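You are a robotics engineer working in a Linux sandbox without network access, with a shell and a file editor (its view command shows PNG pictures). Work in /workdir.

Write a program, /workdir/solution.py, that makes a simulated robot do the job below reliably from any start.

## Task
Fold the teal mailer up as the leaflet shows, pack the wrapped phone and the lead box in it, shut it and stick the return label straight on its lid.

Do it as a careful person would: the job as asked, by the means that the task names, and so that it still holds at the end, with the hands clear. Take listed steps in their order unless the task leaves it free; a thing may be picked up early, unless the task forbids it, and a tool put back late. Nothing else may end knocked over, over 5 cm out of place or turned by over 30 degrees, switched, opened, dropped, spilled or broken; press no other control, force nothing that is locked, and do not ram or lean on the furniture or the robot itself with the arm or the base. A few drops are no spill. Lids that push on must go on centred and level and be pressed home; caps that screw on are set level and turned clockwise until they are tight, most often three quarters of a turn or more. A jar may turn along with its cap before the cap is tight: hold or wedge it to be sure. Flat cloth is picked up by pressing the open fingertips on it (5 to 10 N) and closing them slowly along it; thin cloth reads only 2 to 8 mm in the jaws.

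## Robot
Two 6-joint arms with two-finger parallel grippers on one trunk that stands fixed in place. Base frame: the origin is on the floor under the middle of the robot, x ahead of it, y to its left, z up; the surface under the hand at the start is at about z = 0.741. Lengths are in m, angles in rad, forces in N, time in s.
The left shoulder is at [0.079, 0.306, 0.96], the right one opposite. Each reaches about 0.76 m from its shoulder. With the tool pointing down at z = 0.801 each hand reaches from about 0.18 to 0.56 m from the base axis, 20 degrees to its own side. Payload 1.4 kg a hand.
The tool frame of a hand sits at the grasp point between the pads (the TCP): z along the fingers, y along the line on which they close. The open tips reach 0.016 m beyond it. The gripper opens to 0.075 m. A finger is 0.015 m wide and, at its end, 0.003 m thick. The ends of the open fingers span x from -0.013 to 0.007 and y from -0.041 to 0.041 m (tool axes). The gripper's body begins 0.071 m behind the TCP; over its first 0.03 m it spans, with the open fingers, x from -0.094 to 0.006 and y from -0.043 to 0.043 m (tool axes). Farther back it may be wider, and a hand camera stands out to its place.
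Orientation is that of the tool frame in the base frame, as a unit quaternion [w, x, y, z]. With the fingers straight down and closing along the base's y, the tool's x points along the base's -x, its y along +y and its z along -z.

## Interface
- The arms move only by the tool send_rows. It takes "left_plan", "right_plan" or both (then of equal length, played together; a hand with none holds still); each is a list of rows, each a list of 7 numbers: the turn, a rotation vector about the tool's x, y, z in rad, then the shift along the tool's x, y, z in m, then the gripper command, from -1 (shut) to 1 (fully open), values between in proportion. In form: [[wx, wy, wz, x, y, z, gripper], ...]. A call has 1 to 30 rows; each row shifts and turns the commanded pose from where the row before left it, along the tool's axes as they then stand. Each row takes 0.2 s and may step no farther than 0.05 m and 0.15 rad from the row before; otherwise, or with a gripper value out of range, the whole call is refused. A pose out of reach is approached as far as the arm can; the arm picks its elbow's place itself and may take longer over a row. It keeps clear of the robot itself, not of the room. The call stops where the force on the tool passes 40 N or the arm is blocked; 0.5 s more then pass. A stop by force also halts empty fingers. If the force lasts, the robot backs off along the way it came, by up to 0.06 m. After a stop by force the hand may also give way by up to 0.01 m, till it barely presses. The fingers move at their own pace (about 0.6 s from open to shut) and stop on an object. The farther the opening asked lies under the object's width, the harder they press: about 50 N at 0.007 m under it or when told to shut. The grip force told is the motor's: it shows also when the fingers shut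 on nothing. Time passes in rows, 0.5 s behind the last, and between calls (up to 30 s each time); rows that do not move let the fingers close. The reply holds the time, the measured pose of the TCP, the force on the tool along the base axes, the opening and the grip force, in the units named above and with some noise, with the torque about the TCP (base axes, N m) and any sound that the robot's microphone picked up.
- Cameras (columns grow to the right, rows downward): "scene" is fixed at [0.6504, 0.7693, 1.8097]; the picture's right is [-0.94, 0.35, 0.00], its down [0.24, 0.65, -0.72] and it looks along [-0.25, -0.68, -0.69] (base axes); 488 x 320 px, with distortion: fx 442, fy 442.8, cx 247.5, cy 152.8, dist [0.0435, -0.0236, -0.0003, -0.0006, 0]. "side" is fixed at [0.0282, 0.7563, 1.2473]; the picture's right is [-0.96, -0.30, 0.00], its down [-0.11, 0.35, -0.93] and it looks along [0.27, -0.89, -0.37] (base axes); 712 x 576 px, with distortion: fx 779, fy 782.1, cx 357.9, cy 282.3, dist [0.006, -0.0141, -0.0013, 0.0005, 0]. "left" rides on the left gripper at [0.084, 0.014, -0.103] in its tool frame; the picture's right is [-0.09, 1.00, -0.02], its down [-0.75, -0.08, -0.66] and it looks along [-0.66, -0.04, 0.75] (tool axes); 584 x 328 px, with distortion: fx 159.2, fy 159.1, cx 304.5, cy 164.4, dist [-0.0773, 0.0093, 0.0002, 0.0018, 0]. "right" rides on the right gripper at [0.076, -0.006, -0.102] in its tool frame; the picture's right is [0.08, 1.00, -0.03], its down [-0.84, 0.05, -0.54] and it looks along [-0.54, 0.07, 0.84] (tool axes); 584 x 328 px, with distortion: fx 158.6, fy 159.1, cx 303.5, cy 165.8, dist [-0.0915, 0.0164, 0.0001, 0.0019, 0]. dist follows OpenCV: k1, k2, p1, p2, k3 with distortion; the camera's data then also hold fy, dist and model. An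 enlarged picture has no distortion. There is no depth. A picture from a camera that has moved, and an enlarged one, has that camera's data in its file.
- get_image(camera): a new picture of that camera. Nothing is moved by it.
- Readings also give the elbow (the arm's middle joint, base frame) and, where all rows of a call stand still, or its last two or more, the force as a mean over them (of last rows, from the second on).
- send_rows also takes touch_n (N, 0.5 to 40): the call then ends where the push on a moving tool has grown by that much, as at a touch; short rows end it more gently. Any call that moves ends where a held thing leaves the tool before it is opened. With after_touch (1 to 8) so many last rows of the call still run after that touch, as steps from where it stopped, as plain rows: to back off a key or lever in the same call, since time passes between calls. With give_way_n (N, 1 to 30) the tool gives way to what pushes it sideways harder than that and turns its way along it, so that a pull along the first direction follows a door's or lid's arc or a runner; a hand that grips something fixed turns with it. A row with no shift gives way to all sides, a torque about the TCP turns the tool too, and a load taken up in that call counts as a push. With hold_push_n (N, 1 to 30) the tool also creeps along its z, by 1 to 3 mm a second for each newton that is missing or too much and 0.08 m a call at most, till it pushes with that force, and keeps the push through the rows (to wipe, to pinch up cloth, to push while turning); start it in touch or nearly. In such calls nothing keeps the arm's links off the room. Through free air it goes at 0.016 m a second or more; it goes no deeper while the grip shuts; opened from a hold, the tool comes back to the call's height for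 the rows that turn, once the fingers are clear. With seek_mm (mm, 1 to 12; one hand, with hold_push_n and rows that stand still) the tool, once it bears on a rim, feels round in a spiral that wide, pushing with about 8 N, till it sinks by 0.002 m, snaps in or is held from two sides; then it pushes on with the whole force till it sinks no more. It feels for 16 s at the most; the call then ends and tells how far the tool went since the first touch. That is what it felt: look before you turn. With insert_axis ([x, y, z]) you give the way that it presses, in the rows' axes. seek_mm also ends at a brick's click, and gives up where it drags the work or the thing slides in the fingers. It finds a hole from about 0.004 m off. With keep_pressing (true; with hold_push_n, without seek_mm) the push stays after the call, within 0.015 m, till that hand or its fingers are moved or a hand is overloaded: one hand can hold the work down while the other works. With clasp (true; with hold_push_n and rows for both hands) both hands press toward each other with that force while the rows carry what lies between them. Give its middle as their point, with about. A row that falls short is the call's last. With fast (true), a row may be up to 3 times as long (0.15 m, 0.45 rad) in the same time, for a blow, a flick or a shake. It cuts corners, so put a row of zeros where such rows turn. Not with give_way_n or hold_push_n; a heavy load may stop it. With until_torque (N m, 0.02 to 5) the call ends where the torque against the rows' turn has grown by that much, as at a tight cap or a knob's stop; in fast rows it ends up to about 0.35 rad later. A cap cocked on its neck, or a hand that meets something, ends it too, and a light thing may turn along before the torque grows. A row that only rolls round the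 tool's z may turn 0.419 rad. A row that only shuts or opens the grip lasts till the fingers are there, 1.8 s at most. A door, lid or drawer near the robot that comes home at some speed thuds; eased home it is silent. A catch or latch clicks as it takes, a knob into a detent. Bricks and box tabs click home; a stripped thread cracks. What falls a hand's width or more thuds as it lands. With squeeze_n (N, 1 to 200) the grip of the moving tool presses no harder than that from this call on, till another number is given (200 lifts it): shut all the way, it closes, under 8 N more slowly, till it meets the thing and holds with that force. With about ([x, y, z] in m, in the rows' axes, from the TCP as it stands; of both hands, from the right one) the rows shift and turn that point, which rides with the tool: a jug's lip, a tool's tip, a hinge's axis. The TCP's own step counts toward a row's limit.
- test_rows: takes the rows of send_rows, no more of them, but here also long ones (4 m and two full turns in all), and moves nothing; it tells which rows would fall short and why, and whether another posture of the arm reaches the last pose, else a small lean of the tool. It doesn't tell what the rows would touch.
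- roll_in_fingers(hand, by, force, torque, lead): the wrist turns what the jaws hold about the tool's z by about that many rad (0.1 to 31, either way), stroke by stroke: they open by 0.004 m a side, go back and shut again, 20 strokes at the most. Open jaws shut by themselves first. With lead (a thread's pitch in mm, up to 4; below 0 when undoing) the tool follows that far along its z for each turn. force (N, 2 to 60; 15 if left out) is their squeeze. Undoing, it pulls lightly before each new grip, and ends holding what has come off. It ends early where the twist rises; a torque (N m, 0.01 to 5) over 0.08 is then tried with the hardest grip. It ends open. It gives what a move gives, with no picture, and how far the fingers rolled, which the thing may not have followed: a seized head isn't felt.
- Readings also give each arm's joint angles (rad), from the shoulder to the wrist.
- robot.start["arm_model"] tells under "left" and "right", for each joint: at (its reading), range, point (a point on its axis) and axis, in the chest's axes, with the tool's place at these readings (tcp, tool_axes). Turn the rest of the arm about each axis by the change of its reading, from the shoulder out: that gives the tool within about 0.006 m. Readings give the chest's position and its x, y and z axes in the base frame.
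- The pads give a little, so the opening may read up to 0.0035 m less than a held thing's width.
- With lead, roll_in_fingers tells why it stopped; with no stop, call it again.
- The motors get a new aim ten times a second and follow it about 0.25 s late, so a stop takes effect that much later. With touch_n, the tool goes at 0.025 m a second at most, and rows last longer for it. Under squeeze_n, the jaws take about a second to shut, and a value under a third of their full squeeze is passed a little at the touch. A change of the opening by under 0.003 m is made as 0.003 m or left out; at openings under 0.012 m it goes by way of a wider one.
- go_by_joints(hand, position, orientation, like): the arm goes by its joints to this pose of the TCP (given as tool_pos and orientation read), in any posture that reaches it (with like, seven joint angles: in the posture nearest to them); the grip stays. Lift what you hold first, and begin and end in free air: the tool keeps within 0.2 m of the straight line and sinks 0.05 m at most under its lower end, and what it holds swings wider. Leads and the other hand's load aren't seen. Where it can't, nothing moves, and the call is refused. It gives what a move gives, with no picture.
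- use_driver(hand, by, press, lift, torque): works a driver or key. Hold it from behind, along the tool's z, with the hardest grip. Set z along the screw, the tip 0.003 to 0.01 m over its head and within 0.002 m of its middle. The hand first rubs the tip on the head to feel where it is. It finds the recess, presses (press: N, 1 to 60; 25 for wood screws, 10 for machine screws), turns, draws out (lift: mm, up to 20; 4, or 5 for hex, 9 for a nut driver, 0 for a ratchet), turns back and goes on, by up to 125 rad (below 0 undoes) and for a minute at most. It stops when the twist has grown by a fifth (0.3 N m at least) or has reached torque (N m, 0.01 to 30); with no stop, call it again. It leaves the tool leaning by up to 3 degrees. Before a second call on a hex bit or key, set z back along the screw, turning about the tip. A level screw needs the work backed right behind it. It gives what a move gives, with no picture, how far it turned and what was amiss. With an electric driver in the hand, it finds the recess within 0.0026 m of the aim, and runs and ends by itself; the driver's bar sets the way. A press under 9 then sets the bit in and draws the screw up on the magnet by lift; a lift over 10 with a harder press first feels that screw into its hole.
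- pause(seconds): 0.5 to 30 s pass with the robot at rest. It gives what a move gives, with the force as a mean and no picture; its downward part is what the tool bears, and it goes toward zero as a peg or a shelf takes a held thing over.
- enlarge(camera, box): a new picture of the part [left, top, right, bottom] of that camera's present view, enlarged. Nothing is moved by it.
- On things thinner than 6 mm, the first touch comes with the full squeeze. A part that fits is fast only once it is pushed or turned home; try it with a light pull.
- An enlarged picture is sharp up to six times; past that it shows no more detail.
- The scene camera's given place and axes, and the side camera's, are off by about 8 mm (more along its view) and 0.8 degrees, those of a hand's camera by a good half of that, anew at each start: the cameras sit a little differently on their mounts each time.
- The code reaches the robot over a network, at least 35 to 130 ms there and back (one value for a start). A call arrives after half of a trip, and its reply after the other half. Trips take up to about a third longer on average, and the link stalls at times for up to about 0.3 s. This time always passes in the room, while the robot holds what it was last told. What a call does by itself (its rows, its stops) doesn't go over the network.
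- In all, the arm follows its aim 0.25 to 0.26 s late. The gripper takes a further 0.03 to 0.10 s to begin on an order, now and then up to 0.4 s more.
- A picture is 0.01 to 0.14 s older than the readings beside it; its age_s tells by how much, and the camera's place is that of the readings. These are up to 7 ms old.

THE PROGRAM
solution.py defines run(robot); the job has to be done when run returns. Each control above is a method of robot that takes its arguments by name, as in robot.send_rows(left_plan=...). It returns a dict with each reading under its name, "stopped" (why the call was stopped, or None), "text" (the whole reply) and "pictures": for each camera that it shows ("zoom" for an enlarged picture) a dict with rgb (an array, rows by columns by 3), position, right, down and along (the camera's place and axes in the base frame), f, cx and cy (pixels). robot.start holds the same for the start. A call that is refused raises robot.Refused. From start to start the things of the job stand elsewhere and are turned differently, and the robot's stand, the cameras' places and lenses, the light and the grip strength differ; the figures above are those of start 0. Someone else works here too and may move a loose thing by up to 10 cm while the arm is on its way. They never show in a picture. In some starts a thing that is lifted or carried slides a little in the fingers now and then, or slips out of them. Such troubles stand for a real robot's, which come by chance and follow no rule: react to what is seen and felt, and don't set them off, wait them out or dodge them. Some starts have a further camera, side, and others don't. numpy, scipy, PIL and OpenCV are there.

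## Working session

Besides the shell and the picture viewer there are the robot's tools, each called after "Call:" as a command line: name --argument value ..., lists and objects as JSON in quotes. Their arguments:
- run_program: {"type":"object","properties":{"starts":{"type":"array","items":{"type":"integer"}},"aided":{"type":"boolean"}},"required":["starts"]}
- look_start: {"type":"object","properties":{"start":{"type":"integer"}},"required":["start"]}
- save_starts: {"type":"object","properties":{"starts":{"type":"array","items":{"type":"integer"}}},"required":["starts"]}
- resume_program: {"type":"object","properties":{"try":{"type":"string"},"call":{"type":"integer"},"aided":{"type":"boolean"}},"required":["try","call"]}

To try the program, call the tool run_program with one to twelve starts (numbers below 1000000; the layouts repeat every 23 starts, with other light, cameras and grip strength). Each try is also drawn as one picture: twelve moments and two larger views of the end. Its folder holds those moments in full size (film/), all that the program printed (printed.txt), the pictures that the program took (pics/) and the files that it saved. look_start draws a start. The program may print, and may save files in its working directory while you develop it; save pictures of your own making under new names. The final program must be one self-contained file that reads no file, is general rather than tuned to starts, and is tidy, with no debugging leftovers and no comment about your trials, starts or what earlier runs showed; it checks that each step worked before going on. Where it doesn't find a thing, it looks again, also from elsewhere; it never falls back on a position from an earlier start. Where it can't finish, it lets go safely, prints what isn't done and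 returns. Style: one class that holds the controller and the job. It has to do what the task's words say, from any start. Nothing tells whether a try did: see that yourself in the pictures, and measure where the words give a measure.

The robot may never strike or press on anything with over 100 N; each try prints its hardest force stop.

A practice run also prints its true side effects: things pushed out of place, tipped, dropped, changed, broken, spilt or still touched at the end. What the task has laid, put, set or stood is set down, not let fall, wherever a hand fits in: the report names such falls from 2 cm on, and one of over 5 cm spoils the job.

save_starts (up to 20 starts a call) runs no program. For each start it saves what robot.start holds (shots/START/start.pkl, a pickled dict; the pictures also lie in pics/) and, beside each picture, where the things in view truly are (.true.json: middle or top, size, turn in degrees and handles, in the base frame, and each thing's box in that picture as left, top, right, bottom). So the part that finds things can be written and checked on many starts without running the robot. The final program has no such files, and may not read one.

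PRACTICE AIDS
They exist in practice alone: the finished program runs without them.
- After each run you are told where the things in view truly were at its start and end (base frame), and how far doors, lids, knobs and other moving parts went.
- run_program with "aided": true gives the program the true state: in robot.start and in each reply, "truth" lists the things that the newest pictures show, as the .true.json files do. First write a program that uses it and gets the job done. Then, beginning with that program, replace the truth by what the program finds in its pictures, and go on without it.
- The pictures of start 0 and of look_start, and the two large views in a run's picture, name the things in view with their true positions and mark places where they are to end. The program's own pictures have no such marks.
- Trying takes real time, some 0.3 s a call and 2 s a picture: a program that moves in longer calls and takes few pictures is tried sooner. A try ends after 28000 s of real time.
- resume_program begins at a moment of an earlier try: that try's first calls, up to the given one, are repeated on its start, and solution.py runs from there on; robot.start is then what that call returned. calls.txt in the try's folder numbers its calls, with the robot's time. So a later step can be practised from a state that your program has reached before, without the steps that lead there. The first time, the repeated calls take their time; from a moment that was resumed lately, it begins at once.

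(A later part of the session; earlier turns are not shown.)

Call:
run_program --starts '[23,24,25,26,29,30,31,33,36,38,43,44]' --aided true

```text
start 23: the program ran to its end; ended at 1255 s after 833 calls; force stops 0; side effects: none; picture: runs/112_start23/film.png
truly, at the start (base frame, m): teal mailer middle [0.268, -0.105, 0.742], turned -62.0 degrees; wrapped phone middle [0.499, 0.028, 0.751], turned -93.0 degrees; teal mailer inside top [0.271, -0.104, 0.743], turned -62.0 degrees; lead box middle [0.38, 0.076, 0.752], turned -162.0 degrees; return label middle [0.363, -0.404, 0.816], turned -117.0 degrees; teal mailer right inner wall middle [0.352, -0.267, 0.742], turned to -0.0 degrees (shut 90.0, open 0.0); teal mailer right wall top middle [0.338, -0.239, 0.742], turned to -0.0 degrees (shut 90.0, open 0.0); teal mailer right outer wall middle [0.323, -0.212, 0.742], turned to -0.0 degrees (shut 90.0, open 0.0); teal mailer right front ear middle [0.246, -0.244, 0.742], turned to -0.0 degrees (shut 90.0, open 0.0); label feeder middle [0.396, -0.421, 0.778], turned -117.0 degrees; teal mailer right back ear middle [0.394, -0.167, 0.742], turned to -0.0 degrees (shut 90.0, open 0.0); teal mailer front wall middle [0.193, -0.145, 0.742], turned to -0.0 degrees (shut 90.0, open 0.0); green wide plug middle [0.26, -0.506, 0.745], turned 130.0 degrees; blue wide plug middle [0.281, -0.528, 0.746], turned 167.0 degrees; teal mailer back wall middle [0.343, -0.066, 0.742], turned to -0.0 degrees (shut 90.0, open 0.0); teal mailer right lid wing middle [0.467, -0.118, 0.742], turned to 0.0 degrees (shut 90.0, open 0.0)
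truly, at the end (base frame, m): teal mailer middle [0.428, 0.071, 0.742], turned -90.0 degrees; wrapped phone middle [0.435, 0.07, 0.751], turned -89.0 degrees; teal mailer inside top [0.432, 0.071, 0.743], turned -90.0 degrees; lead box middle [0.428, 0.074, 0.769], turned -88.0 degrees; return label middle [0.431, 0.049, 0.799], turned -91.0 degrees; teal mailer left wall top middle [0.428, 0.16, 0.8], turned to 88.7 degrees (shut 90.0, open 0.0); teal mailer right wall top middle [0.428, -0.018, 0.8], turned to 88.3 degrees (shut 90.0, open 0.0); teal mailer right front ear middle [0.396, -0.018, 0.77], turned to 89.5 degrees (shut 90.0, open 0.0); teal mailer left outer wall middle [0.428, 0.162, 0.771], turned to 89.6 degrees (shut 90.0, open 0.0); teal mailer left lid wing middle [0.428, 0.154, 0.776], turned to 88.9 degrees (shut 90.0, open 0.0); teal mailer right outer wall middle [0.428, -0.02, 0.771], turned to 89.6 degrees (shut 90.0, open 0.0); teal mailer left inner wall middle [0.428, 0.157, 0.772], turned to 91.2 degrees (shut 90.0, open 0.0); teal mailer right lid wing middle [0.427, -0.011, 0.776], turned to 90.1 degrees (shut 90.0, open 0.0); teal mailer right inner wall middle [0.428, -0.015, 0.772], turned to 91.5 degrees (shut 90.0, open 0.0); teal mailer left back ear middle [0.459, 0.16, 0.769], turned to 89.5 degrees (shut 90.0, open 0.0); teal mailer right back ear middle [0.459, -0.018, 0.769], turned to 89.5 degrees (shut 90.0, open 0.0)
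truly, parts that move: teal mailer right inner wall turns from 90 (shut) to 0 (open) degrees: -0 at the start, -0 to 106.8 on the way, 91.5 at the end; teal mailer right wall top turns from 90 (shut) to 0 (open) degrees: -0 at the start, -0 to 101.1 on the way, 88.3 at the end; teal mailer right outer wall turns from 90 (shut) to 0 (open) degrees: -0 at the start, -0 to 90.4 on the way, 89.6 at the end; teal mailer right front ear turns from 90 (shut) to 0 (open) degrees: -0 at the start, -17.1 to 149.7 on the way, 89.5 at the end; teal mailer right back ear turns from 90 (shut) to 0 (open) degrees: -0 at the start, -7.8 to 151.7 on the way, 89.5 at the end; teal mailer front wall turns from 90 (shut) to 0 (open) degrees: -0 at the start, -0 to 145.5 on the way, 89.4 at the end; teal mailer back wall turns from 90 (shut) to 0 (open) degrees: -0 at the start, -0 to 150.8 on the way, 90.7 at the end; teal mailer right lid wing turns from 90 (shut) to 0 (open) degrees: 0 at the start, -4.5 to 157.6 on the way, 90.1 at the end

start 24: the program ran to its end; ended at 768 s after 506 calls; force stops 0; side effects: mailer is still touched; mailer right side is still touched; mailer right back ear is still touched; picture: runs/112_start24/film.png
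truly, at the start (base frame, m): teal mailer middle [0.42, -0.058, 0.734], turned -49.0 degrees; wrapped phone middle [0.592, 0.211, 0.743], turned -107.0 degrees; teal mailer inside top [0.423, -0.055, 0.735], turned -49.0 degrees; lead box middle [0.364, 0.282, 0.744], turned 158.0 degrees; return label middle [0.577, -0.269, 0.808], turned -122.0 degrees; teal mailer left inner wall middle [0.301, 0.08, 0.734], turned to -0.0 degrees (shut 90.0, open 0.0); teal mailer front wall middle [0.356, -0.113, 0.734], turned to -0.0 degrees (shut 90.0, open 0.0); teal mailer left wall top middle [0.321, 0.057, 0.734], turned to -0.0 degrees (shut 90.0, open 0.0); teal mailer left outer wall middle [0.342, 0.033, 0.734], turned to 0.0 degrees (shut 90.0, open 0.0); teal mailer left front ear middle [0.283, -0.027, 0.734], turned to 0.0 degrees (shut 90.0, open 0.0); teal mailer left back ear middle [0.409, 0.082, 0.734], turned to 0.0 degrees (shut 90.0, open 0.0); teal mailer right front ear middle [0.431, -0.198, 0.734], turned to -0.0 degrees (shut 90.0, open 0.0); teal mailer left lid wing middle [0.481, 0.133, 0.734], turned to 0.0 degrees (shut 90.0, open 0.0); teal mailer right outer wall middle [0.499, -0.148, 0.734], turned to -0.0 degrees (shut 90.0, open 0.0); teal mailer back wall middle [0.485, -0.002, 0.734], turned to -0.0 degrees (shut 90.0, open 0.0); teal mailer right wall top middle [0.519, -0.172, 0.734], turned to -0.0 degrees (shut 90.0, open 0.0)
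truly, at the end (base frame, m): teal mailer middle [0.45, 0.126, 0.734], turned -99.0 degrees; wrapped phone middle [0.449, 0.416, 0.742], turned -91.0 degrees; teal mailer inside top [0.454, 0.126, 0.735], turned -99.0 degrees; lead box middle [0.347, 0.416, 0.744], turned 88.0 degrees; return label middle [0.577, -0.269, 0.808], turned -122.0 degrees; teal mailer right back ear middle [0.472, 0.024, 0.765], turned to 67.3 degrees (shut 90.0, open 0.0); teal mailer right outer wall middle [0.431, 0.008, 0.734], turned to 0.6 degrees (shut 90.0, open 0.0); teal mailer right front ear middle [0.401, 0.042, 0.765], turned to 83.3 degrees (shut 90.0, open 0.0); teal mailer right wall top middle [0.426, -0.023, 0.735], turned to 0.8 degrees (shut 90.0, open 0.0); teal mailer right inner wall middle [0.422, -0.054, 0.736], turned to 0.9 degrees (shut 90.0, open 0.0); teal mailer back wall middle [0.51, 0.117, 0.763], turned to 80.2 degrees (shut 90.0, open 0.0); teal mailer right lid wing middle [0.509, 0.012, 0.847], turned to -0.8 degrees (shut 90.0, open 0.0); teal mailer front wall middle [0.391, 0.136, 0.763], turned to 82.4 degrees (shut 90.0, open 0.0); teal mailer lid middle [0.524, 0.115, 0.845], turned to -0.5 degrees (shut 90.0, open 0.0); teal mailer left inner wall middle [0.474, 0.281, 0.797], turned to 1.2 degrees (shut 90.0, open 0.0); teal mailer left front ear middle [0.429, 0.22, 0.765], turned to 86.8 degrees (shut 90.0, open 0.0)
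truly, parts that move: teal mailer left inner wall turns from 90 (shut) to 0 (open) degrees: -0 at the start, -0 to 10.2 on the way, 1.2 at the end; teal mailer front wall turns from 90 (shut) to 0 (open) degrees: -0 at the start, -0 to 142.2 on the way, 82.4 at the end; teal mailer left wall top turns from 90 (shut) to 0 (open) degrees: -0 at the start, -0 to 11.9 on the way, 1.2 at the end; teal mailer left outer wall turns from 90 (shut) to 0 (open) degrees: 0 at the start, 0 to 90.5 on the way, 44.4 at the end; teal mailer left front ear turns from 90 (shut) to 0 (open) degrees: 0 at the start, -9 to 151.7 on the way, 86.8 at the end; teal mailer left back ear turns from 90 (shut) to 0 (open) degrees: 0 at the start, -18.1 to 151.2 on the way, 91.2 at the end; teal mailer right front ear turns from 90 (shut) to 0 (open) degrees: -0 at the start, -9 to 149.1 on the way, 83.3 at the end; teal mailer left lid wing turns from 90 (shut) to 0 (open) degrees: 0 at the start, -26.3 to 32.6 on the way, -0.5 at the end

start 25: the program ran to its end; ended at 1183 s after 754 calls; force stops 0; side effects: none; picture: runs/112_start25/film.png
truly, at the start (base frame, m): teal mailer middle [0.339, -0.069, 0.731], turned -99.0 degrees; wrapped phone middle [0.61, 0.136, 0.739], turned 76.0 degrees; teal mailer inside top [0.343, -0.07, 0.732], turned -99.0 degrees; lead box middle [0.505, 0.141, 0.74], turned -33.0 degrees; return label middle [0.472, -0.371, 0.805], turned -109.0 degrees; teal mailer right wall top middle [0.315, -0.218, 0.731], turned to 0.0 degrees (shut 90.0, open 0.0); teal mailer right inner wall middle [0.31, -0.249, 0.731], turned to 0.0 degrees (shut 90.0, open 0.0); teal mailer right outer wall middle [0.32, -0.187, 0.731], turned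 to -0.0 degrees (shut 90.0, open 0.0); teal mailer right back ear middle [0.403, -0.194, 0.731], turned to 0.0 degrees (shut 90.0, open 0.0); teal mailer right front ear middle [0.238, -0.167, 0.731], turned to -0.0 degrees (shut 90.0, open 0.0); teal mailer right lid wing middle [0.491, -0.199, 0.731], turned to 0.0 degrees (shut 90.0, open 0.0); teal mailer back wall middle [0.423, -0.082, 0.731], turned to -0.0 degrees (shut 90.0, open 0.0); teal mailer front wall middle [0.255, -0.055, 0.731], turned to 0.0 degrees (shut 90.0, open 0.0); label feeder middle [0.508, -0.383, 0.768], turned -109.0 degrees; teal mailer lid middle [0.505, -0.096, 0.731], turned to -0.0 degrees (shut 90.0, open 0.0); blue wide plug middle [0.394, -0.461, 0.735], turned -173.0 degrees
truly, at the end (base frame, m): teal mailer middle [0.429, 0.081, 0.731], turned -95.0 degrees; wrapped phone middle [0.433, 0.086, 0.74], turned 83.0 degrees; teal mailer inside top [0.433, 0.081, 0.732], turned -95.0 degrees; lead box middle [0.428, 0.09, 0.759], turned -95.0 degrees; return label middle [0.43, 0.06, 0.788], turned -95.0 degrees; teal mailer left wall top middle [0.437, 0.169, 0.789], turned to 88.4 degrees (shut 90.0, open 0.0); teal mailer right wall top middle [0.421, -0.007, 0.789], turned to 87.9 degrees (shut 90.0, open 0.0); teal mailer left front ear middle [0.406, 0.172, 0.759], turned to 89.5 degrees (shut 90.0, open 0.0); teal mailer right front ear middle [0.39, -0.004, 0.759], turned to 89.5 degrees (shut 90.0, open 0.0); teal mailer left outer wall middle [0.437, 0.172, 0.76], turned to 89.6 degrees (shut 90.0, open 0.0); teal mailer right outer wall middle [0.421, -0.01, 0.76], turned to 89.6 degrees (shut 90.0, open 0.0); teal mailer left lid wing middle [0.436, 0.163, 0.765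], turned to 90.4 degrees (shut 90.0, open 0.0); teal mailer left inner wall middle [0.437, 0.167, 0.761], turned to 91.4 degrees (shut 90.0, open 0.0); teal mailer right lid wing middle [0.422, 0.0, 0.765], turned to 92.5 degrees (shut 90.0, open 0.0); teal mailer right inner wall middle [0.422, -0.005, 0.761], turned to 92.0 degrees (shut 90.0, open 0.0); teal mailer left back ear middle [0.468, 0.167, 0.758], turned to 89.5 degrees (shut 90.0, open 0.0)
truly, parts that move: teal mailer right wall top turns from 90 (shut) to 0 (open) degrees: 0 at the start, 0 to 103.1 on the way, 87.9 at the end; teal mailer right inner wall turns from 90 (shut) to 0 (open) degrees: 0 at the start, 0 to 107.3 on the way, 92 at the end; teal mailer right outer wall turns from 90 (shut) to 0 (open) degrees: -0 at the start, -0 to 90.4 on the way, 89.6 at the end; teal mailer right back ear turns from 90 (shut) to 0 (open) degrees: 0 at the start, -10.2 to 148.2 on the way, 89.5 at the end; teal mailer right front ear turns from 90 (shut) to 0 (open) degrees: -0 at the start, -16.4 to 152.4 on the way, 89.5 at the end; teal mailer right lid wing turns from 90 (shut) to 0 (open) degrees: 0 at the start, -4 to 161.2 on the way, 92.5 at the end; teal mailer back wall turns from 90 (shut) to 0 (open) degrees: -0 at the start, -0 to 150.9 on the way, 90.7 at the end; teal mailer front wall turns from 90 (shut) to 0 (open) degrees: 0 at the start, 0 to 145.3 on the way, 89.4 at the end

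start 26: the program ran to its end; ended at 1206 s after 890 calls; force stops 1, the hardest at 43 N; side effects: none; picture: runs/112_start26/film.png
truly, at the start (base frame, m): teal mailer middle [0.32, -0.077, 0.74], turned -74.0 degrees; wrapped phone middle [0.576, 0.203, 0.747], turned 28.0 degrees; teal mailer inside top [0.324, -0.076, 0.741], turned -74.0 degrees; lead box middle [0.429, 0.212, 0.749], turned -87.0 degrees; return label middle [0.403, -0.345, 0.814], turned -67.0 degrees; teal mailer left inner wall middle [0.27, 0.098, 0.74], turned to 0.0 degrees (shut 90.0, open 0.0); teal mailer left wall top middle [0.279, 0.068, 0.74], turned to 0.0 degrees (shut 90.0, open 0.0); teal mailer left outer wall middle [0.287, 0.038, 0.74], turned to -0.0 degrees (shut 90.0, open 0.0); teal mailer left back ear middle [0.369, 0.055, 0.74], turned to 0.0 degrees (shut 90.0, open 0.0); teal mailer right front ear middle [0.271, -0.209, 0.74], turned to -0.0 degrees (shut 90.0, open 0.0); teal mailer right outer wall middle [0.353, -0.192, 0.74], turned to -0.0 degrees (shut 90.0, open 0.0); teal mailer front wall middle [0.239, -0.1, 0.74], turned to 0.0 degrees (shut 90.0, open 0.0); teal mailer right wall top middle [0.362, -0.222, 0.74], turned to 0.0 degrees (shut 90.0, open 0.0); teal mailer right inner wall middle [0.37, -0.252, 0.74], turned to 0.0 degrees (shut 90.0, open 0.0); teal mailer right back ear middle [0.432, -0.163, 0.74], turned to 0.0 degrees (shut 90.0, open 0.0); teal mailer left front ear middle [0.209, 0.009, 0.74], turned to -0.0 degrees (shut 90.0, open 0.0)
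truly, at the end (base frame, m): teal mailer middle [0.444, 0.115, 0.74], turned -94.0 degrees; wrapped phone middle [0.402, 0.406, 0.747], turned 90.0 degrees; teal mailer inside top [0.448, 0.115, 0.741], turned -94.0 degrees; lead box middle [0.304, 0.399, 0.749], turned -91.0 degrees; return label middle [0.403, -0.345, 0.814], turned -67.0 degrees; teal mailer right front ear middle [0.403, 0.028, 0.77], turned to 86.3 degrees (shut 90.0, open 0.0); teal mailer right inner wall middle [0.43, -0.066, 0.741], turned to 0.8 degrees (shut 90.0, open 0.0); teal mailer left wall top middle [0.453, 0.243, 0.788], turned to 13.9 degrees (shut 90.0, open 0.0); teal mailer left inner wall middle [0.451, 0.221, 0.806], turned to 78.3 degrees (shut 90.0, open 0.0); teal mailer right wall top middle [0.433, -0.036, 0.74], turned to 0.7 degrees (shut 90.0, open 0.0); teal mailer right lid wing middle [0.506, 0.006, 0.854], turned to -0.8 degrees (shut 90.0, open 0.0); teal mailer left front ear middle [0.416, 0.206, 0.77], turned to 89.0 degrees (shut 90.0, open 0.0); teal mailer right outer wall middle [0.435, -0.004, 0.74], turned to 0.2 degrees (shut 90.0, open 0.0); teal mailer left outer wall middle [0.452, 0.224, 0.763], turned to 51.6 degrees (shut 90.0, open 0.0); teal mailer right back ear middle [0.472, 0.023, 0.77], turned to 87.1 degrees (shut 90.0, open 0.0); teal mailer left lid wing middle [0.521, 0.214, 0.853], turned to -1.1 degrees (shut 90.0, open 0.0)
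truly, parts that move: teal mailer left inner wall turns from 90 (shut) to 0 (open) degrees: 0 at the start, 0 to 135.2 on the way, 78.3 at the end; teal mailer left wall top turns from 90 (shut) to 0 (open) degrees: 0 at the start, -15.8 to 74.2 on the way, 13.9 at the end; teal mailer left outer wall turns from 90 (shut) to 0 (open) degrees: -0 at the start, -0 to 90.6 on the way, 51.6 at the end; teal mailer left back ear turns from 90 (shut) to 0 (open) degrees: 0 at the start, -17.6 to 150.3 on the way, 86.2 at the end; teal mailer right front ear turns from 90 (shut) to 0 (open) degrees: -0 at the start, -18.2 to 155.1 on the way, 86.3 at the end; teal mailer right outer wall turns from 90 (shut) to 0 (open) degrees: -0 at the start, -0.1 to 10.1 on the way, 0.2 at the end; teal mailer front wall turns from 90 (shut) to 0 (open) degrees: 0 at the start, 0 to 145.8 on the way, 83.8 at the end; teal mailer right wall top turns from 90 (shut) to 0 (open) degrees: 0 at the start, 0 to 2.9 on the way, 0.7 at the end

start 29: the program ran to its end; ended at 1217 s after 793 calls; force stops 0; side effects: none; picture: runs/112_start29/film.png
truly, at the start (base frame, m): teal mailer middle [0.282, -0.002, 0.741], turned -67.0 degrees; wrapped phone middle [0.457, 0.21, 0.749], turned -155.0 degrees; teal mailer inside top [0.285, -0.001, 0.742], turned -67.0 degrees; lead box middle [0.293, 0.234, 0.75], turned -77.0 degrees; return label middle [0.497, -0.329, 0.815], turned -93.0 degrees; teal mailer right outer wall middle [0.328, -0.113, 0.741], turned to -0.0 degrees (shut 90.0, open 0.0); teal mailer right wall top middle [0.34, -0.142, 0.741], turned to -0.0 degrees (shut 90.0, open 0.0); teal mailer left back ear middle [0.315, 0.134, 0.741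], turned to 0.0 degrees (shut 90.0, open 0.0); teal mailer left lid wing middle [0.398, 0.16, 0.741], turned to -0.0 degrees (shut 90.0, open 0.0); teal mailer right inner wall middle [0.352, -0.17, 0.741], turned to -0.0 degrees (shut 90.0, open 0.0); teal mailer right front ear middle [0.249, -0.139, 0.741], turned to -0.0 degrees (shut 90.0, open 0.0); teal mailer right back ear middle [0.402, -0.074, 0.741], turned to -0.0 degrees (shut 90.0, open 0.0); teal mailer left wall top middle [0.223, 0.137, 0.741], turned to 0.0 degrees (shut 90.0, open 0.0); teal mailer front wall middle [0.204, -0.035, 0.741], turned to 0.0 degrees (shut 90.0, open 0.0); teal mailer left inner wall middle [0.211, 0.166, 0.741], turned to 0.0 degrees (shut 90.0, open 0.0); teal mailer back wall middle [0.36, 0.031, 0.741], turned to -0.0 degrees (shut 90.0, open 0.0)
truly, at the end (base frame, m): teal mailer middle [0.43, 0.077, 0.74], turned -97.0 degrees; wrapped phone middle [0.432, 0.081, 0.75], turned -97.0 degrees; teal mailer inside top [0.434, 0.076, 0.741], turned -97.0 degrees; lead box middle [0.433, 0.08, 0.769], turned -96.0 degrees; return label middle [0.431, 0.054, 0.798], turned -97.0 degrees; teal mailer left wall top middle [0.441, 0.165, 0.799], turned to 87.8 degrees (shut 90.0, open 0.0); teal mailer right wall top middle [0.42, -0.011, 0.799], turned to 87.8 degrees (shut 90.0, open 0.0); teal mailer left front ear middle [0.409, 0.169, 0.768], turned to 89.5 degrees (shut 90.0, open 0.0); teal mailer right front ear middle [0.388, -0.007, 0.768], turned to 89.5 degrees (shut 90.0, open 0.0); teal mailer left outer wall middle [0.441, 0.167, 0.77], turned to 89.6 degrees (shut 90.0, open 0.0); teal mailer left lid wing middle [0.44, 0.159, 0.775], turned to 88.4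 degrees (shut 90.0, open 0.0); teal mailer right outer wall middle [0.42, -0.014, 0.77], turned to 89.6 degrees (shut 90.0, open 0.0); teal mailer left inner wall middle [0.44, 0.162, 0.77], turned to 92.0 degrees (shut 90.0, open 0.0); teal mailer right inner wall middle [0.42, -0.009, 0.77], turned to 92.0 degrees (shut 90.0, open 0.0); teal mailer right lid wing middle [0.42, -0.003, 0.775], turned to 94.5 degrees (shut 90.0, open 0.0); teal mailer left back ear middle [0.472, 0.161, 0.768], turned to 89.5 degrees (shut 90.0, open 0.0)
truly, parts that move: teal mailer right outer wall turns from 90 (shut) to 0 (open) degrees: -0 at the start, -0 to 90.4 on the way, 89.6 at the end; teal mailer right wall top turns from 90 (shut) to 0 (open) degrees: -0 at the start, -0 to 100.7 on the way, 87.8 at the end; teal mailer left back ear turns from 90 (shut) to 0 (open) degrees: 0 at the start, -20.4 to 146.6 on the way, 89.5 at the end; teal mailer left lid wing turns from 90 (shut) to 0 (open) degrees: -0 at the start, -29.1 to 154.7 on the way, 88.4 at the end; teal mailer right inner wall turns from 90 (shut) to 0 (open) degrees: -0 at the start, -0 to 98.1 on the way, 92 at the end; teal mailer right front ear turns from 90 (shut) to 0 (open) degrees: -0 at the start, -21.9 to 150.3 on the way, 89.5 at the end; teal mailer right back ear turns from 90 (shut) to 0 (open) degrees: -0 at the start, -9.4 to 154.1 on the way, 89.5 at the end; teal mailer left wall top turns from 90 (shut) to 0 (open) degrees: 0 at the start, 0 to 103.4 on the way, 87.8 at the end

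start 30: the program ran to its end; ended at 1172 s after 832 calls; force stops 0; side effects: none; picture: runs/112_start30/film.png
truly, at the start (base frame, m): teal mailer middle [0.333, 0.009, 0.749], turned -100.0 degrees; wrapped phone middle [0.435, 0.205, 0.758], turned -160.0 degrees; teal mailer inside top [0.336, 0.008, 0.75], turned -100.0 degrees; lead box middle [0.236, 0.217, 0.757], turned -21.0 degrees; return label middle [0.515, -0.289, 0.823], turned -116.0 degrees; teal mailer right outer wall middle [0.312, -0.109, 0.749], turned to -0.0 degrees (shut 90.0, open 0.0); teal mailer left inner wall middle [0.364, 0.188, 0.749], turned to 0.0 degrees (shut 90.0, open 0.0); teal mailer right wall top middle [0.306, -0.14, 0.749], turned to -0.0 degrees (shut 90.0, open 0.0); teal mailer left wall top middle [0.359, 0.158, 0.749], turned to -0.0 degrees (shut 90.0, open 0.0); teal mailer right inner wall middle [0.301, -0.171, 0.749], turned to -0.0 degrees (shut 90.0, open 0.0); teal mailer left outer wall middle [0.353, 0.127, 0.749], turned to -0.0 degrees (shut 90.0, open 0.0); teal mailer right front ear middle [0.231, -0.088, 0.749], turned to -0.0 degrees (shut 90.0, open 0.0); teal mailer right back ear middle [0.395, -0.117, 0.749], turned to 0.0 degrees (shut 90.0, open 0.0); teal mailer left front ear middle [0.27, 0.134, 0.749], turned to -0.0 degrees (shut 90.0, open 0.0); teal mailer front wall middle [0.249, 0.023, 0.749], turned to -0.0 degrees (shut 90.0, open 0.0); teal mailer back wall middle [0.416, -0.006, 0.749], turned to 0.0 degrees (shut 90.0, open 0.0)
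truly, at the end (base frame, m): teal mailer middle [0.438, 0.102, 0.749], turned -95.0 degrees; wrapped phone middle [0.406, 0.418, 0.756], turned -92.0 degrees; teal mailer inside top [0.442, 0.102, 0.75], turned -95.0 degrees; lead box middle [0.309, 0.411, 0.757], turned -91.0 degrees; return label middle [0.515, -0.289, 0.823], turned -116.0 degrees; teal mailer left wall top middle [0.449, 0.229, 0.797], turned to 31.6 degrees (shut 90.0, open 0.0); teal mailer left inner wall middle [0.447, 0.203, 0.81], turned to 74.0 degrees (shut 90.0, open 0.0); teal mailer right inner wall middle [0.421, -0.079, 0.75], turned to 0.7 degrees (shut 90.0, open 0.0); teal mailer left front ear middle [0.411, 0.195, 0.779], turned to 86.9 degrees (shut 90.0, open 0.0); teal mailer right front ear middle [0.395, 0.016, 0.779], turned to 87.5 degrees (shut 90.0, open 0.0); teal mailer right wall top middle [0.424, -0.049, 0.749], turned to 0.7 degrees (shut 90.0, open 0.0); teal mailer left outer wall middle [0.447, 0.211, 0.772], turned to 51.8 degrees (shut 90.0, open 0.0); teal mailer right lid wing middle [0.498, -0.008, 0.863], turned to -0.9 degrees (shut 90.0, open 0.0); teal mailer left lid wing middle [0.519, 0.199, 0.862], turned to -5.8 degrees (shut 90.0, open 0.0); teal mailer right outer wall middle [0.427, -0.017, 0.749], turned to 0.2 degrees (shut 90.0, open 0.0); teal mailer left back ear middle [0.48, 0.188, 0.779], turned to 88.2 degrees (shut 90.0, open 0.0)
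truly, parts that move: teal mailer right outer wall turns from 90 (shut) to 0 (open) degrees: -0 at the start, -0 to 10.7 on the way, 0.2 at the end; teal mailer left inner wall turns from 90 (shut) to 0 (open) degrees: 0 at the start, 0 to 133 on the way, 74 at the end; teal mailer right wall top turns from 90 (shut) to 0 (open) degrees: -0 at the start, -0 to 2.9 on the way, 0.7 at the end; teal mailer left wall top turns from 90 (shut) to 0 (open) degrees: -0 at the start, -0 to 56.8 on the way, 31.6 at the end; teal mailer right inner wall turns from 90 (shut) to 0 (open) degrees: -0 at the start, -0 to 2.6 on the way, 0.7 at the end; teal mailer left outer wall turns from 90 (shut) to 0 (open) degrees: -0 at the start, -0 to 90.5 on the way, 51.8 at the end; teal mailer right front ear turns from 90 (shut) to 0 (open) degrees: -0 at the start, -14.9 to 151.5 on the way, 87.5 at the end; teal mailer right back ear turns from 90 (shut) to 0 (open) degrees: 0 at the start, -7.6 to 149.2 on the way, 86.3 at the end

start 31: the program ran to its end; ended at 1206 s after 765 calls; force stops 0; side effects: none; picture: runs/112_start31/film.png
truly, at the start (base frame, m): teal mailer middle [0.427, 0.056, 0.742], turned -88.0 degrees; wrapped phone middle [0.575, 0.261, 0.75], turned -164.0 degrees; teal mailer inside top [0.431, 0.057, 0.743], turned -88.0 degrees; lead box middle [0.397, 0.365, 0.751], turned -67.0 degrees; return label middle [0.566, -0.201, 0.816], turned -99.0 degrees; teal mailer right front ear middle [0.348, -0.06, 0.742], turned to -0.0 degrees (shut 90.0, open 0.0); teal mailer right wall top middle [0.433, -0.095, 0.742], turned to 0.0 degrees (shut 90.0, open 0.0); teal mailer right outer wall middle [0.432, -0.064, 0.742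], turned to -0.0 degrees (shut 90.0, open 0.0); teal mailer right inner wall middle [0.434, -0.126, 0.742], turned to 0.0 degrees (shut 90.0, open 0.0); teal mailer left inner wall middle [0.421, 0.238, 0.742], turned to 0.0 degrees (shut 90.0, open 0.0); teal mailer left wall top middle [0.422, 0.208, 0.742], turned to 0.0 degrees (shut 90.0, open 0.0); teal mailer front wall middle [0.343, 0.053, 0.742], turned to 0.0 degrees (shut 90.0, open 0.0); teal mailer left front ear middle [0.34, 0.166, 0.742], turned to -0.0 degrees (shut 90.0, open 0.0); teal mailer left outer wall middle [0.423, 0.176, 0.742], turned to -0.0 degrees (shut 90.0, open 0.0); teal mailer right back ear middle [0.515, -0.054, 0.742], turned to 0.0 degrees (shut 90.0, open 0.0); teal mailer left back ear middle [0.506, 0.172, 0.742], turned to 0.0 degrees (shut 90.0, open 0.0)
truly, at the end (base frame, m): teal mailer middle [0.423, 0.101, 0.742], turned -97.0 degrees; wrapped phone middle [0.424, 0.103, 0.752], turned -99.0 degrees; teal mailer inside top [0.427, 0.1, 0.743], turned -97.0 degrees; lead box middle [0.421, 0.108, 0.77], turned -96.0 degrees; return label middle [0.422, 0.079, 0.799], turned -97.0 degrees; teal mailer left wall top middle [0.434, 0.189, 0.8], turned to 89.0 degrees (shut 90.0, open 0.0); teal mailer right wall top middle [0.413, 0.013, 0.8], turned to 88.0 degrees (shut 90.0, open 0.0); teal mailer left front ear middle [0.402, 0.192, 0.77], turned to 89.5 degrees (shut 90.0, open 0.0); teal mailer right front ear middle [0.381, 0.016, 0.77], turned to 89.5 degrees (shut 90.0, open 0.0); teal mailer left outer wall middle [0.434, 0.191, 0.771], turned to 89.6 degrees (shut 90.0, open 0.0); teal mailer left lid wing middle [0.433, 0.183, 0.776], turned to 88.3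 degrees (shut 90.0, open 0.0); teal mailer right outer wall middle [0.412, 0.01, 0.771], turned to 89.6 degrees (shut 90.0, open 0.0); teal mailer left inner wall middle [0.433, 0.186, 0.772], turned to 91.0 degrees (shut 90.0, open 0.0); teal mailer right lid wing middle [0.413, 0.018, 0.776], turned to 88.6 degrees (shut 90.0, open 0.0); teal mailer right inner wall middle [0.413, 0.015, 0.772], turned to 91.6 degrees (shut 90.0, open 0.0); teal mailer left back ear middle [0.465, 0.185, 0.769], turned to 89.5 degrees (shut 90.0, open 0.0)
truly, parts that move: teal mailer right front ear turns from 90 (shut) to 0 (open) degrees: -0 at the start, -12.3 to 155.9 on the way, 89.5 at the end; teal mailer right wall top turns from 90 (shut) to 0 (open) degrees: 0 at the start, 0 to 101.8 on the way, 88 at the end; teal mailer right outer wall turns from 90 (shut) to 0 (open) degrees: -0 at the start, -0 to 90.4 on the way, 89.6 at the end; teal mailer right inner wall turns from 90 (shut) to 0 (open) degrees: 0 at the start, 0 to 106.7 on the way, 91.6 at the end; teal mailer left inner wall turns from 90 (shut) to 0 (open) degrees: 0 at the start, 0 to 102.7 on the way, 91 at the end; teal mailer left wall top turns from 90 (shut) to 0 (open) degrees: 0 at the start, 0 to 102.9 on the way, 89 at the end; teal mailer front wall turns from 90 (shut) to 0 (open) degrees: 0 at the start, 0 to 143.8 on the way, 89.4 at the end; teal mailer left front ear turns from 90 (shut) to 0 (open) degrees: -0 at the start, -12.3 to 156 on the way, 89.5 at the end

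start 33: the program ran to its end; ended at 1184 s after 744 calls; force stops 0; side effects: none; picture: runs/112_start33/film.png
truly, at the start (base frame, m): teal mailer middle [0.239, -0.046, 0.75], turned -109.0 degrees; wrapped phone middle [0.479, 0.112, 0.757], turned 96.0 degrees; teal mailer inside top [0.243, -0.047, 0.751], turned -109.0 degrees; lead box middle [0.39, 0.148, 0.759], turned -112.0 degrees; return label middle [0.481, -0.386, 0.824], turned -92.0 degrees; teal mailer right lid wing middle [0.366, -0.2, 0.75], turned to 0.0 degrees (shut 90.0, open 0.0); teal mailer right back ear middle [0.281, -0.18, 0.75], turned to 0.0 degrees (shut 90.0, open 0.0); teal mailer lid middle [0.399, -0.101, 0.75], turned to -0.0 degrees (shut 90.0, open 0.0); teal mailer back wall middle [0.32, -0.074, 0.75], turned to -0.0 degrees (shut 90.0, open 0.0); teal mailer right outer wall middle [0.2, -0.159, 0.75], turned to -0.0 degrees (shut 90.0, open 0.0); teal mailer tuck flap middle [0.475, -0.128, 0.75], turned to -0.0 degrees (shut 90.0, open 0.0); teal mailer right wall top middle [0.189, -0.188, 0.75], turned to 0.0 degrees (shut 90.0, open 0.0); teal mailer right inner wall middle [0.179, -0.218, 0.75], turned to 0.0 degrees (shut 90.0, open 0.0); teal mailer left lid wing middle [0.435, -0.004, 0.75], turned to 0.0 degrees (shut 90.0, open 0.0); teal mailer right front ear middle [0.123, -0.125, 0.75], turned to -0.0 degrees (shut 90.0, open 0.0); teal mailer left back ear middle [0.355, 0.033, 0.75], turned to 0.0 degrees (shut 90.0, open 0.0)
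truly, at the end (base frame, m): teal mailer middle [0.424, 0.07, 0.749], turned -92.0 degrees; wrapped phone middle [0.427, 0.074, 0.759], turned 87.0 degrees; teal mailer inside top [0.428, 0.07, 0.75], turned -92.0 degrees; lead box middle [0.424, 0.07, 0.778], turned -91.0 degrees; return label middle [0.419, 0.05, 0.807], turned -91.0 degrees; teal mailer right wall top middle [0.42, -0.019, 0.808], turned to 89.4 degrees (shut 90.0, open 0.0); teal mailer left wall top middle [0.427, 0.159, 0.808], turned to 87.9 degrees (shut 90.0, open 0.0); teal mailer right outer wall middle [0.42, -0.021, 0.779], turned to 89.6 degrees (shut 90.0, open 0.0); teal mailer right lid wing middle [0.42, -0.013, 0.784], turned to 88.3 degrees (shut 90.0, open 0.0); teal mailer left outer wall middle [0.427, 0.161, 0.779], turned to 89.6 degrees (shut 90.0, open 0.0); teal mailer right inner wall middle [0.42, -0.016, 0.779], turned to 90.5 degrees (shut 90.0, open 0.0); teal mailer left inner wall middle [0.427, 0.156, 0.779], turned to 92.0 degrees (shut 90.0, open 0.0); teal mailer left lid wing middle [0.426, 0.151, 0.784], turned to 93.2 degrees (shut 90.0, open 0.0); teal mailer right back ear middle [0.451, -0.02, 0.777], turned to 89.5 degrees (shut 90.0, open 0.0); teal mailer left back ear middle [0.458, 0.157, 0.777], turned to 89.5 degrees (shut 90.0, open 0.0); teal mailer front wall middle [0.367, 0.072, 0.778], turned to 89.4 degrees (shut 90.0, open 0.0)
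truly, parts that move: teal mailer right lid wing turns from 90 (shut) to 0 (open) degrees: 0 at the start, -2.5 to 153.9 on the way, 88.3 at the end; teal mailer right back ear turns from 90 (shut) to 0 (open) degrees: 0 at the start, -9.1 to 150.6 on the way, 89.5 at the end; teal mailer lid turns from 90 (shut) to 0 (open) degrees: -0 at the start, -8.4 to 91.5 on the way, 91.5 at the end; teal mailer back wall turns from 90 (shut) to 0 (open) degrees: -0 at the start, -0 to 150.8 on the way, 90.7 at the end; teal mailer right outer wall turns from 90 (shut) to 0 (open) degrees: -0 at the start, -0 to 90.4 on the way, 89.6 at the end; teal mailer tuck flap turns from 90 (shut) to 0 (open) degrees: -0 at the start, -8.1 to 118.4 on the way, 88 at the end; teal mailer right wall top turns from 90 (shut) to 0 (open) degrees: 0 at the start, 0 to 101.5 on the way, 89.4 at the end; teal mailer right inner wall turns from 90 (shut) to 0 (open) degrees: 0 at the start, 0 to 102.9 on the way, 90.5 at the end

start 36: the program ran to its end; ended at 1283 s after 840 calls; force stops 0; side effects: none; picture: runs/112_start36/film.png
truly, at the start (base frame, m): teal mailer middle [0.369, -0.085, 0.74], turned -91.0 degrees; wrapped phone middle [0.63, 0.156, 0.747], turned -166.0 degrees; teal mailer inside top [0.373, -0.085, 0.741], turned -91.0 degrees; lead box middle [0.42, 0.243, 0.748], turned -94.0 degrees; return label middle [0.586, -0.318, 0.814], turned -114.0 degrees; teal mailer right outer wall middle [0.367, -0.205, 0.74], turned to -0.0 degrees (shut 90.0, open 0.0); teal mailer right wall top middle [0.367, -0.236, 0.74], turned to 0.0 degrees (shut 90.0, open 0.0); teal mailer left inner wall middle [0.371, 0.097, 0.74], turned to 0.0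 degrees (shut 90.0, open 0.0); teal mailer right front ear middle [0.284, -0.197, 0.74], turned to -0.0 degrees (shut 90.0, open 0.0); teal mailer right back ear middle [0.45, -0.199, 0.74], turned to 0.0 degrees (shut 90.0, open 0.0); teal mailer right inner wall middle [0.366, -0.267, 0.74], turned to 0.0 degrees (shut 90.0, open 0.0); teal mailer left wall top middle [0.371, 0.066, 0.74], turned to 0.0 degrees (shut 90.0, open 0.0); teal mailer front wall middle [0.284, -0.084, 0.74], turned to 0.0 degrees (shut 90.0, open 0.0); teal mailer back wall middle [0.454, -0.086, 0.74], turned to -0.0 degrees (shut 90.0, open 0.0); teal mailer left outer wall middle [0.37, 0.035, 0.74], turned to -0.0 degrees (shut 90.0, open 0.0); teal mailer left front ear middle [0.287, 0.029, 0.74], turned to -0.0 degrees (shut 90.0, open 0.0)
truly, at the end (base frame, m): teal mailer middle [0.437, 0.087, 0.74], turned -90.0 degrees; wrapped phone middle [0.436, 0.093, 0.749], turned -89.0 degrees; teal mailer inside top [0.441, 0.088, 0.741], turned -90.0 degrees; lead box middle [0.427, 0.094, 0.767], turned -92.0 degrees; return label middle [0.439, 0.07, 0.797], turned -90.0 degrees; teal mailer left wall top middle [0.437, 0.176, 0.798], turned to 89.6 degrees (shut 90.0, open 0.0); teal mailer right wall top middle [0.437, -0.001, 0.798], turned to 88.3 degrees (shut 90.0, open 0.0); teal mailer left front ear middle [0.405, 0.176, 0.767], turned to 89.5 degrees (shut 90.0, open 0.0); teal mailer right front ear middle [0.405, -0.001, 0.767], turned to 89.5 degrees (shut 90.0, open 0.0); teal mailer right outer wall middle [0.437, -0.004, 0.769], turned to 89.6 degrees (shut 90.0, open 0.0); teal mailer left outer wall middle [0.437, 0.179, 0.769], turned to 89.6 degrees (shut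 90.0, open 0.0); teal mailer right lid wing middle [0.436, 0.005, 0.774], turned to 89.4 degrees (shut 90.0, open 0.0); teal mailer right inner wall middle [0.437, 0.001, 0.769], turned to 91.6 degrees (shut 90.0, open 0.0); teal mailer left inner wall middle [0.437, 0.174, 0.769], turned to 90.3 degrees (shut 90.0, open 0.0); teal mailer left lid wing middle [0.436, 0.168, 0.774], turned to 94.7 degrees (shut 90.0, open 0.0); teal mailer right back ear middle [0.468, -0.001, 0.767], turned to 89.5 degrees (shut 90.0, open 0.0)
truly, parts that move: teal mailer right outer wall turns from 90 (shut) to 0 (open) degrees: -0 at the start, -0 to 90.4 on the way, 89.6 at the end; teal mailer right wall top turns from 90 (shut) to 0 (open) degrees: 0 at the start, 0 to 103.3 on the way, 88.3 at the end; teal mailer left inner wall turns from 90 (shut) to 0 (open) degrees: 0 at the start, 0 to 104.5 on the way, 90.3 at the end; teal mailer right front ear turns from 90 (shut) to 0 (open) degrees: -0 at the start, -21.8 to 153.5 on the way, 89.5 at the end; teal mailer right back ear turns from 90 (shut) to 0 (open) degrees: 0 at the start, -8.7 to 147.6 on the way, 89.5 at the end; teal mailer right inner wall turns from 90 (shut) to 0 (open) degrees: 0 at the start, 0 to 107.8 on the way, 91.6 at the end; teal mailer left wall top turns from 90 (shut) to 0 (open) degrees: 0 at the start, 0 to 100.5 on the way, 89.6 at the end; teal mailer front wall turns from 90 (shut) to 0 (open) degrees: 0 at the start, 0 to 147.2 on the way, 89.4 at the end

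start 38: the program ran to its end; ended at 1163 s after 768 calls; force stops 0; side effects: none; picture: runs/112_start38/film.png
truly, at the start (base frame, m): teal mailer middle [0.271, -0.124, 0.732], turned -86.0 degrees; wrapped phone middle [0.458, 0.111, 0.739], turned -6.0 degrees; teal mailer inside top [0.275, -0.124, 0.733], turned -86.0 degrees; lead box middle [0.359, 0.219, 0.741], turned -130.0 degrees; return label middle [0.378, -0.382, 0.806], turned -110.0 degrees; teal mailer left wall top middle [0.259, 0.027, 0.732], turned to 0.0 degrees (shut 90.0, open 0.0); teal mailer left inner wall middle [0.257, 0.058, 0.732], turned to 0.0 degrees (shut 90.0, open 0.0); teal mailer left outer wall middle [0.262, -0.004, 0.732], turned to -0.0 degrees (shut 90.0, open 0.0); teal mailer left back ear middle [0.345, -0.005, 0.732], turned to 0.0 degrees (shut 90.0, open 0.0); teal mailer right outer wall middle [0.28, -0.244, 0.732], turned to -0.0 degrees (shut 90.0, open 0.0); teal mailer right wall top middle [0.283, -0.275, 0.732], turned to 0.0 degrees (shut 90.0, open 0.0); teal mailer left front ear middle [0.179, -0.018, 0.732], turned to -0.0 degrees (shut 90.0, open 0.0); teal mailer right back ear middle [0.363, -0.23, 0.732], turned to 0.0 degrees (shut 90.0, open 0.0); teal mailer right inner wall middle [0.285, -0.306, 0.732], turned to 0.0 degrees (shut 90.0, open 0.0); teal mailer right front ear middle [0.197, -0.243, 0.732], turned to -0.0 degrees (shut 90.0, open 0.0); label feeder middle [0.414, -0.395, 0.768], turned -110.0 degrees
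truly, at the end (base frame, m): teal mailer middle [0.422, 0.071, 0.732], turned -92.0 degrees; wrapped phone middle [0.42, 0.073, 0.741], turned -92.0 degrees; teal mailer inside top [0.426, 0.071, 0.733], turned -92.0 degrees; lead box middle [0.416, 0.076, 0.76], turned -91.0 degrees; return label middle [0.427, 0.052, 0.789], turned -93.0 degrees; teal mailer right wall top middle [0.419, -0.017, 0.79], turned to 89.2 degrees (shut 90.0, open 0.0); teal mailer left wall top middle [0.426, 0.16, 0.79], turned to 88.7 degrees (shut 90.0, open 0.0); teal mailer left front ear middle [0.394, 0.161, 0.759], turned to 89.5 degrees (shut 90.0, open 0.0); teal mailer right front ear middle [0.387, -0.016, 0.759], turned to 89.5 degrees (shut 90.0, open 0.0); teal mailer right outer wall middle [0.419, -0.02, 0.761], turned to 89.6 degrees (shut 90.0, open 0.0); teal mailer left outer wall middle [0.426, 0.162, 0.761], turned to 89.6 degrees (shut 90.0, open 0.0); teal mailer right lid wing middle [0.419, -0.011, 0.766], turned to 89.9 degrees (shut 90.0, open 0.0); teal mailer left lid wing middle [0.425, 0.154, 0.766], turned to 90.6 degrees (shut 90.0, open 0.0); teal mailer right inner wall middle [0.419, -0.015, 0.761], turned to 90.7 degrees (shut 90.0, open 0.0); teal mailer left inner wall middle [0.425, 0.157, 0.761], turned to 91.2 degrees (shut 90.0, open 0.0); teal mailer right back ear middle [0.45, -0.018, 0.759], turned to 89.5 degrees (shut 90.0, open 0.0)
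truly, parts that move: teal mailer left wall top turns from 90 (shut) to 0 (open) degrees: 0 at the start, 0 to 103.3 on the way, 88.7 at the end; teal mailer left inner wall turns from 90 (shut) to 0 (open) degrees: 0 at the start, 0 to 107.6 on the way, 91.2 at the end; teal mailer left outer wall turns from 90 (shut) to 0 (open) degrees: -0 at the start, -0 to 90.4 on the way, 89.6 at the end; teal mailer left back ear turns from 90 (shut) to 0 (open) degrees: 0 at the start, -18.3 to 147.1 on the way, 89.5 at the end; teal mailer right outer wall turns from 90 (shut) to 0 (open) degrees: -0 at the start, -0 to 90.4 on the way, 89.6 at the end; teal mailer right wall top turns from 90 (shut) to 0 (open) degrees: 0 at the start, 0 to 101.2 on the way, 89.2 at the end; teal mailer left front ear turns from 90 (shut) to 0 (open) degrees: -0 at the start, -14 to 153.1 on the way, 89.5 at the end; teal mailer right back ear turns from 90 (shut) to 0 (open) degrees: 0 at the start, -8.1 to 146.8 on the way, 89.5 at the end

start 43: the program ran to its end; ended at 1191 s after 732 calls; force stops 0; side effects: none; picture: runs/112_start43/film.png
truly, at the start (base frame, m): teal mailer middle [0.253, -0.022, 0.741], turned -91.0 degrees; wrapped phone middle [0.479, 0.209, 0.748], turned 27.0 degrees; teal mailer inside top [0.257, -0.022, 0.742], turned -91.0 degrees; lead box middle [0.288, 0.254, 0.75], turned 178.0 degrees; return label middle [0.376, -0.322, 0.815], turned -71.0 degrees; teal mailer right back ear middle [0.334, -0.136, 0.741], turned to 0.0 degrees (shut 90.0, open 0.0); teal mailer back wall middle [0.338, -0.023, 0.741], turned to -0.0 degrees (shut 90.0, open 0.0); teal mailer left back ear middle [0.339, 0.09, 0.741], turned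 to 0.0 degrees (shut 90.0, open 0.0); teal mailer right outer wall middle [0.251, -0.142, 0.741], turned to -0.0 degrees (shut 90.0, open 0.0); teal mailer left inner wall middle [0.257, 0.16, 0.741], turned to 0.0 degrees (shut 90.0, open 0.0); teal mailer left wall top middle [0.256, 0.13, 0.741], turned to 0.0 degrees (shut 90.0, open 0.0); teal mailer right wall top middle [0.25, -0.173, 0.741], turned to 0.0 degrees (shut 90.0, open 0.0); teal mailer right lid wing middle [0.422, -0.129, 0.741], turned to 0.0 degrees (shut 90.0, open 0.0); teal mailer left lid wing middle [0.426, 0.079, 0.741], turned to 0.0 degrees (shut 90.0, open 0.0); teal mailer left outer wall middle [0.255, 0.098, 0.741], turned to -0.0 degrees (shut 90.0, open 0.0); teal mailer lid middle [0.422, -0.025, 0.741], turned to -0.0 degrees (shut 90.0, open 0.0)
truly, at the end (base frame, m): teal mailer middle [0.429, 0.113, 0.741], turned -91.0 degrees; wrapped phone middle [0.428, 0.116, 0.75], turned 88.0 degrees; teal mailer inside top [0.433, 0.113, 0.742], turned -91.0 degrees; lead box middle [0.424, 0.118, 0.769], turned 89.0 degrees; return label middle [0.427, 0.099, 0.798], turned -89.0 degrees; teal mailer right wall top middle [0.428, 0.025, 0.799], turned to 88.1 degrees (shut 90.0, open 0.0); teal mailer left wall top middle [0.431, 0.202, 0.799], turned to 88.1 degrees (shut 90.0, open 0.0); teal mailer right front ear middle [0.396, 0.025, 0.769], turned to 89.5 degrees (shut 90.0, open 0.0); teal mailer left front ear middle [0.399, 0.202, 0.769], turned to 89.5 degrees (shut 90.0, open 0.0); teal mailer right outer wall middle [0.428, 0.022, 0.77], turned to 89.6 degrees (shut 90.0, open 0.0); teal mailer right inner wall middle [0.428, 0.027, 0.771], turned to 91.9 degrees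 (shut 90.0, open 0.0); teal mailer right lid wing middle [0.428, 0.032, 0.775], turned to 92.9 degrees (shut 90.0, open 0.0); teal mailer left outer wall middle [0.431, 0.204, 0.77], turned to 89.6 degrees (shut 90.0, open 0.0); teal mailer left lid wing middle [0.43, 0.195, 0.775], turned to 91.4 degrees (shut 90.0, open 0.0); teal mailer left inner wall middle [0.431, 0.2, 0.771], turned to 91.8 degrees (shut 90.0, open 0.0); teal mailer right back ear middle [0.459, 0.024, 0.768], turned to 89.5 degrees (shut 90.0, open 0.0)
truly, parts that move: teal mailer right back ear turns from 90 (shut) to 0 (open) degrees: 0 at the start, -7.9 to 154.4 on the way, 89.5 at the end; teal mailer back wall turns from 90 (shut) to 0 (open) degrees: -0 at the start, -0 to 149 on the way, 90.7 at the end; teal mailer left back ear turns from 90 (shut) to 0 (open) degrees: 0 at the start, -17.7 to 148.9 on the way, 89.5 at the end; teal mailer right outer wall turns from 90 (shut) to 0 (open) degrees: -0 at the start, -0.1 to 90.4 on the way, 89.6 at the end; teal mailer left inner wall turns from 90 (shut) to 0 (open) degrees: 0 at the start, 0 to 107.2 on the way, 91.8 at the end; teal mailer left wall top turns from 90 (shut) to 0 (open) degrees: 0 at the start, 0 to 100.7 on the way, 88.1 at the end; teal mailer right wall top turns from 90 (shut) to 0 (open) degrees: 0 at the start, 0 to 101.2 on the way, 88.1 at the end; teal mailer right lid wing turns from 90 (shut) to 0 (open) degrees: 0 at the start, -4.1 to 162.6 on the way, 92.9 at the end

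start 44: the program ran to its end; ended at 1196 s after 775 calls; force stops 0; side effects: none; picture: runs/112_start44/film.png
truly, at the start (base frame, m): teal mailer middle [0.448, -0.014, 0.731], turned -89.0 degrees; wrapped phone middle [0.748, 0.244, 0.739], turned 77.0 degrees; teal mailer inside top [0.452, -0.014, 0.732], turned -89.0 degrees; lead box middle [0.568, 0.214, 0.74], turned 52.0 degrees; return label middle [0.58, -0.275, 0.805], turned -62.0 degrees; teal mailer right front ear middle [0.367, -0.128, 0.731], turned to -0.0 degrees (shut 90.0, open 0.0); teal mailer front wall middle [0.364, -0.015, 0.731], turned to 0.0 degrees (shut 90.0, open 0.0); teal mailer right outer wall middle [0.45, -0.134, 0.731], turned to -0.0 degrees (shut 90.0, open 0.0); teal mailer right wall top middle [0.451, -0.165, 0.731], turned to 0.0 degrees (shut 90.0, open 0.0); teal mailer right inner wall middle [0.451, -0.196, 0.731], turned to 0.0 degrees (shut 90.0, open 0.0); teal mailer right back ear middle [0.533, -0.126, 0.731], turned to 0.0 degrees (shut 90.0, open 0.0); teal mailer left front ear middle [0.363, 0.098, 0.731], turned to -0.0 degrees (shut 90.0, open 0.0); teal mailer back wall middle [0.533, -0.013, 0.731], turned to -0.0 degrees (shut 90.0, open 0.0); teal mailer left outer wall middle [0.446, 0.106, 0.731], turned to -0.0 degrees (shut 90.0, open 0.0); label feeder middle [0.613, -0.258, 0.768], turned -62.0 degrees; teal mailer left wall top middle [0.446, 0.137, 0.731], turned to 0.0 degrees (shut 90.0, open 0.0)
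truly, at the end (base frame, m): teal mailer middle [0.429, 0.105, 0.731], turned -92.0 degrees; wrapped phone middle [0.427, 0.105, 0.74], turned 89.0 degrees; teal mailer inside top [0.433, 0.105, 0.732], turned -92.0 degrees; lead box middle [0.425, 0.107, 0.759], turned 89.0 degrees; return label middle [0.43, 0.088, 0.788], turned -90.0 degrees; teal mailer right wall top middle [0.426, 0.016, 0.789], turned to 85.6 degrees (shut 90.0, open 0.0); teal mailer left wall top middle [0.432, 0.194, 0.789], turned to 88.3 degrees (shut 90.0, open 0.0); teal mailer right front ear middle [0.393, 0.018, 0.76], turned to 89.5 degrees (shut 90.0, open 0.0); teal mailer left front ear middle [0.399, 0.195, 0.76], turned to 89.5 degrees (shut 90.0, open 0.0); teal mailer right outer wall middle [0.426, 0.014, 0.76], turned to 89.5 degrees (shut 90.0, open 0.0); teal mailer right lid wing middle [0.425, 0.022, 0.765], turned to 89.3 degrees (shut 90.0, open 0.0); teal mailer left outer wall middle [0.432, 0.196, 0.76], turned to 89.6 degrees (shut 90.0, open 0.0); teal mailer right inner wall middle [0.426, 0.019, 0.761], turned to 93.6 degrees (shut 90.0, open 0.0); teal mailer left lid wing middle [0.431, 0.187, 0.765], turned to 91.5 degrees (shut 90.0, open 0.0); teal mailer left inner wall middle [0.432, 0.191, 0.761], turned to 91.6 degrees (shut 90.0, open 0.0); teal mailer right back ear middle [0.456, 0.015, 0.758], turned to 89.5 degrees (shut 90.0, open 0.0)
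truly, parts that move: teal mailer right front ear turns from 90 (shut) to 0 (open) degrees: -0 at the start, -18.1 to 145.9 on the way, 89.5 at the end; teal mailer front wall turns from 90 (shut) to 0 (open) degrees: 0 at the start, 0 to 145.8 on the way, 87 at the end; teal mailer right outer wall turns from 90 (shut) to 0 (open) degrees: -0 at the start, -0 to 90.4 on the way, 89.5 at the end; teal mailer right wall top turns from 90 (shut) to 0 (open) degrees: 0 at the start, 0 to 103.6 on the way, 85.6 at the end; teal mailer right inner wall turns from 90 (shut) to 0 (open) degrees: 0 at the start, 0 to 106.3 on the way, 93.6 at the end; teal mailer right back ear turns from 90 (shut) to 0 (open) degrees: 0 at the start, -8.2 to 149.2 on the way, 89.5 at the end; teal mailer left front ear turns from 90 (shut) to 0 (open) degrees: -0 at the start, -18.1 to 154.9 on the way, 89.5 at the end; teal mailer back wall turns from 90 (shut) to 0 (open) degrees: -0 at the start, -0.1 to 150.6 on the way, 91.3 at the end
```

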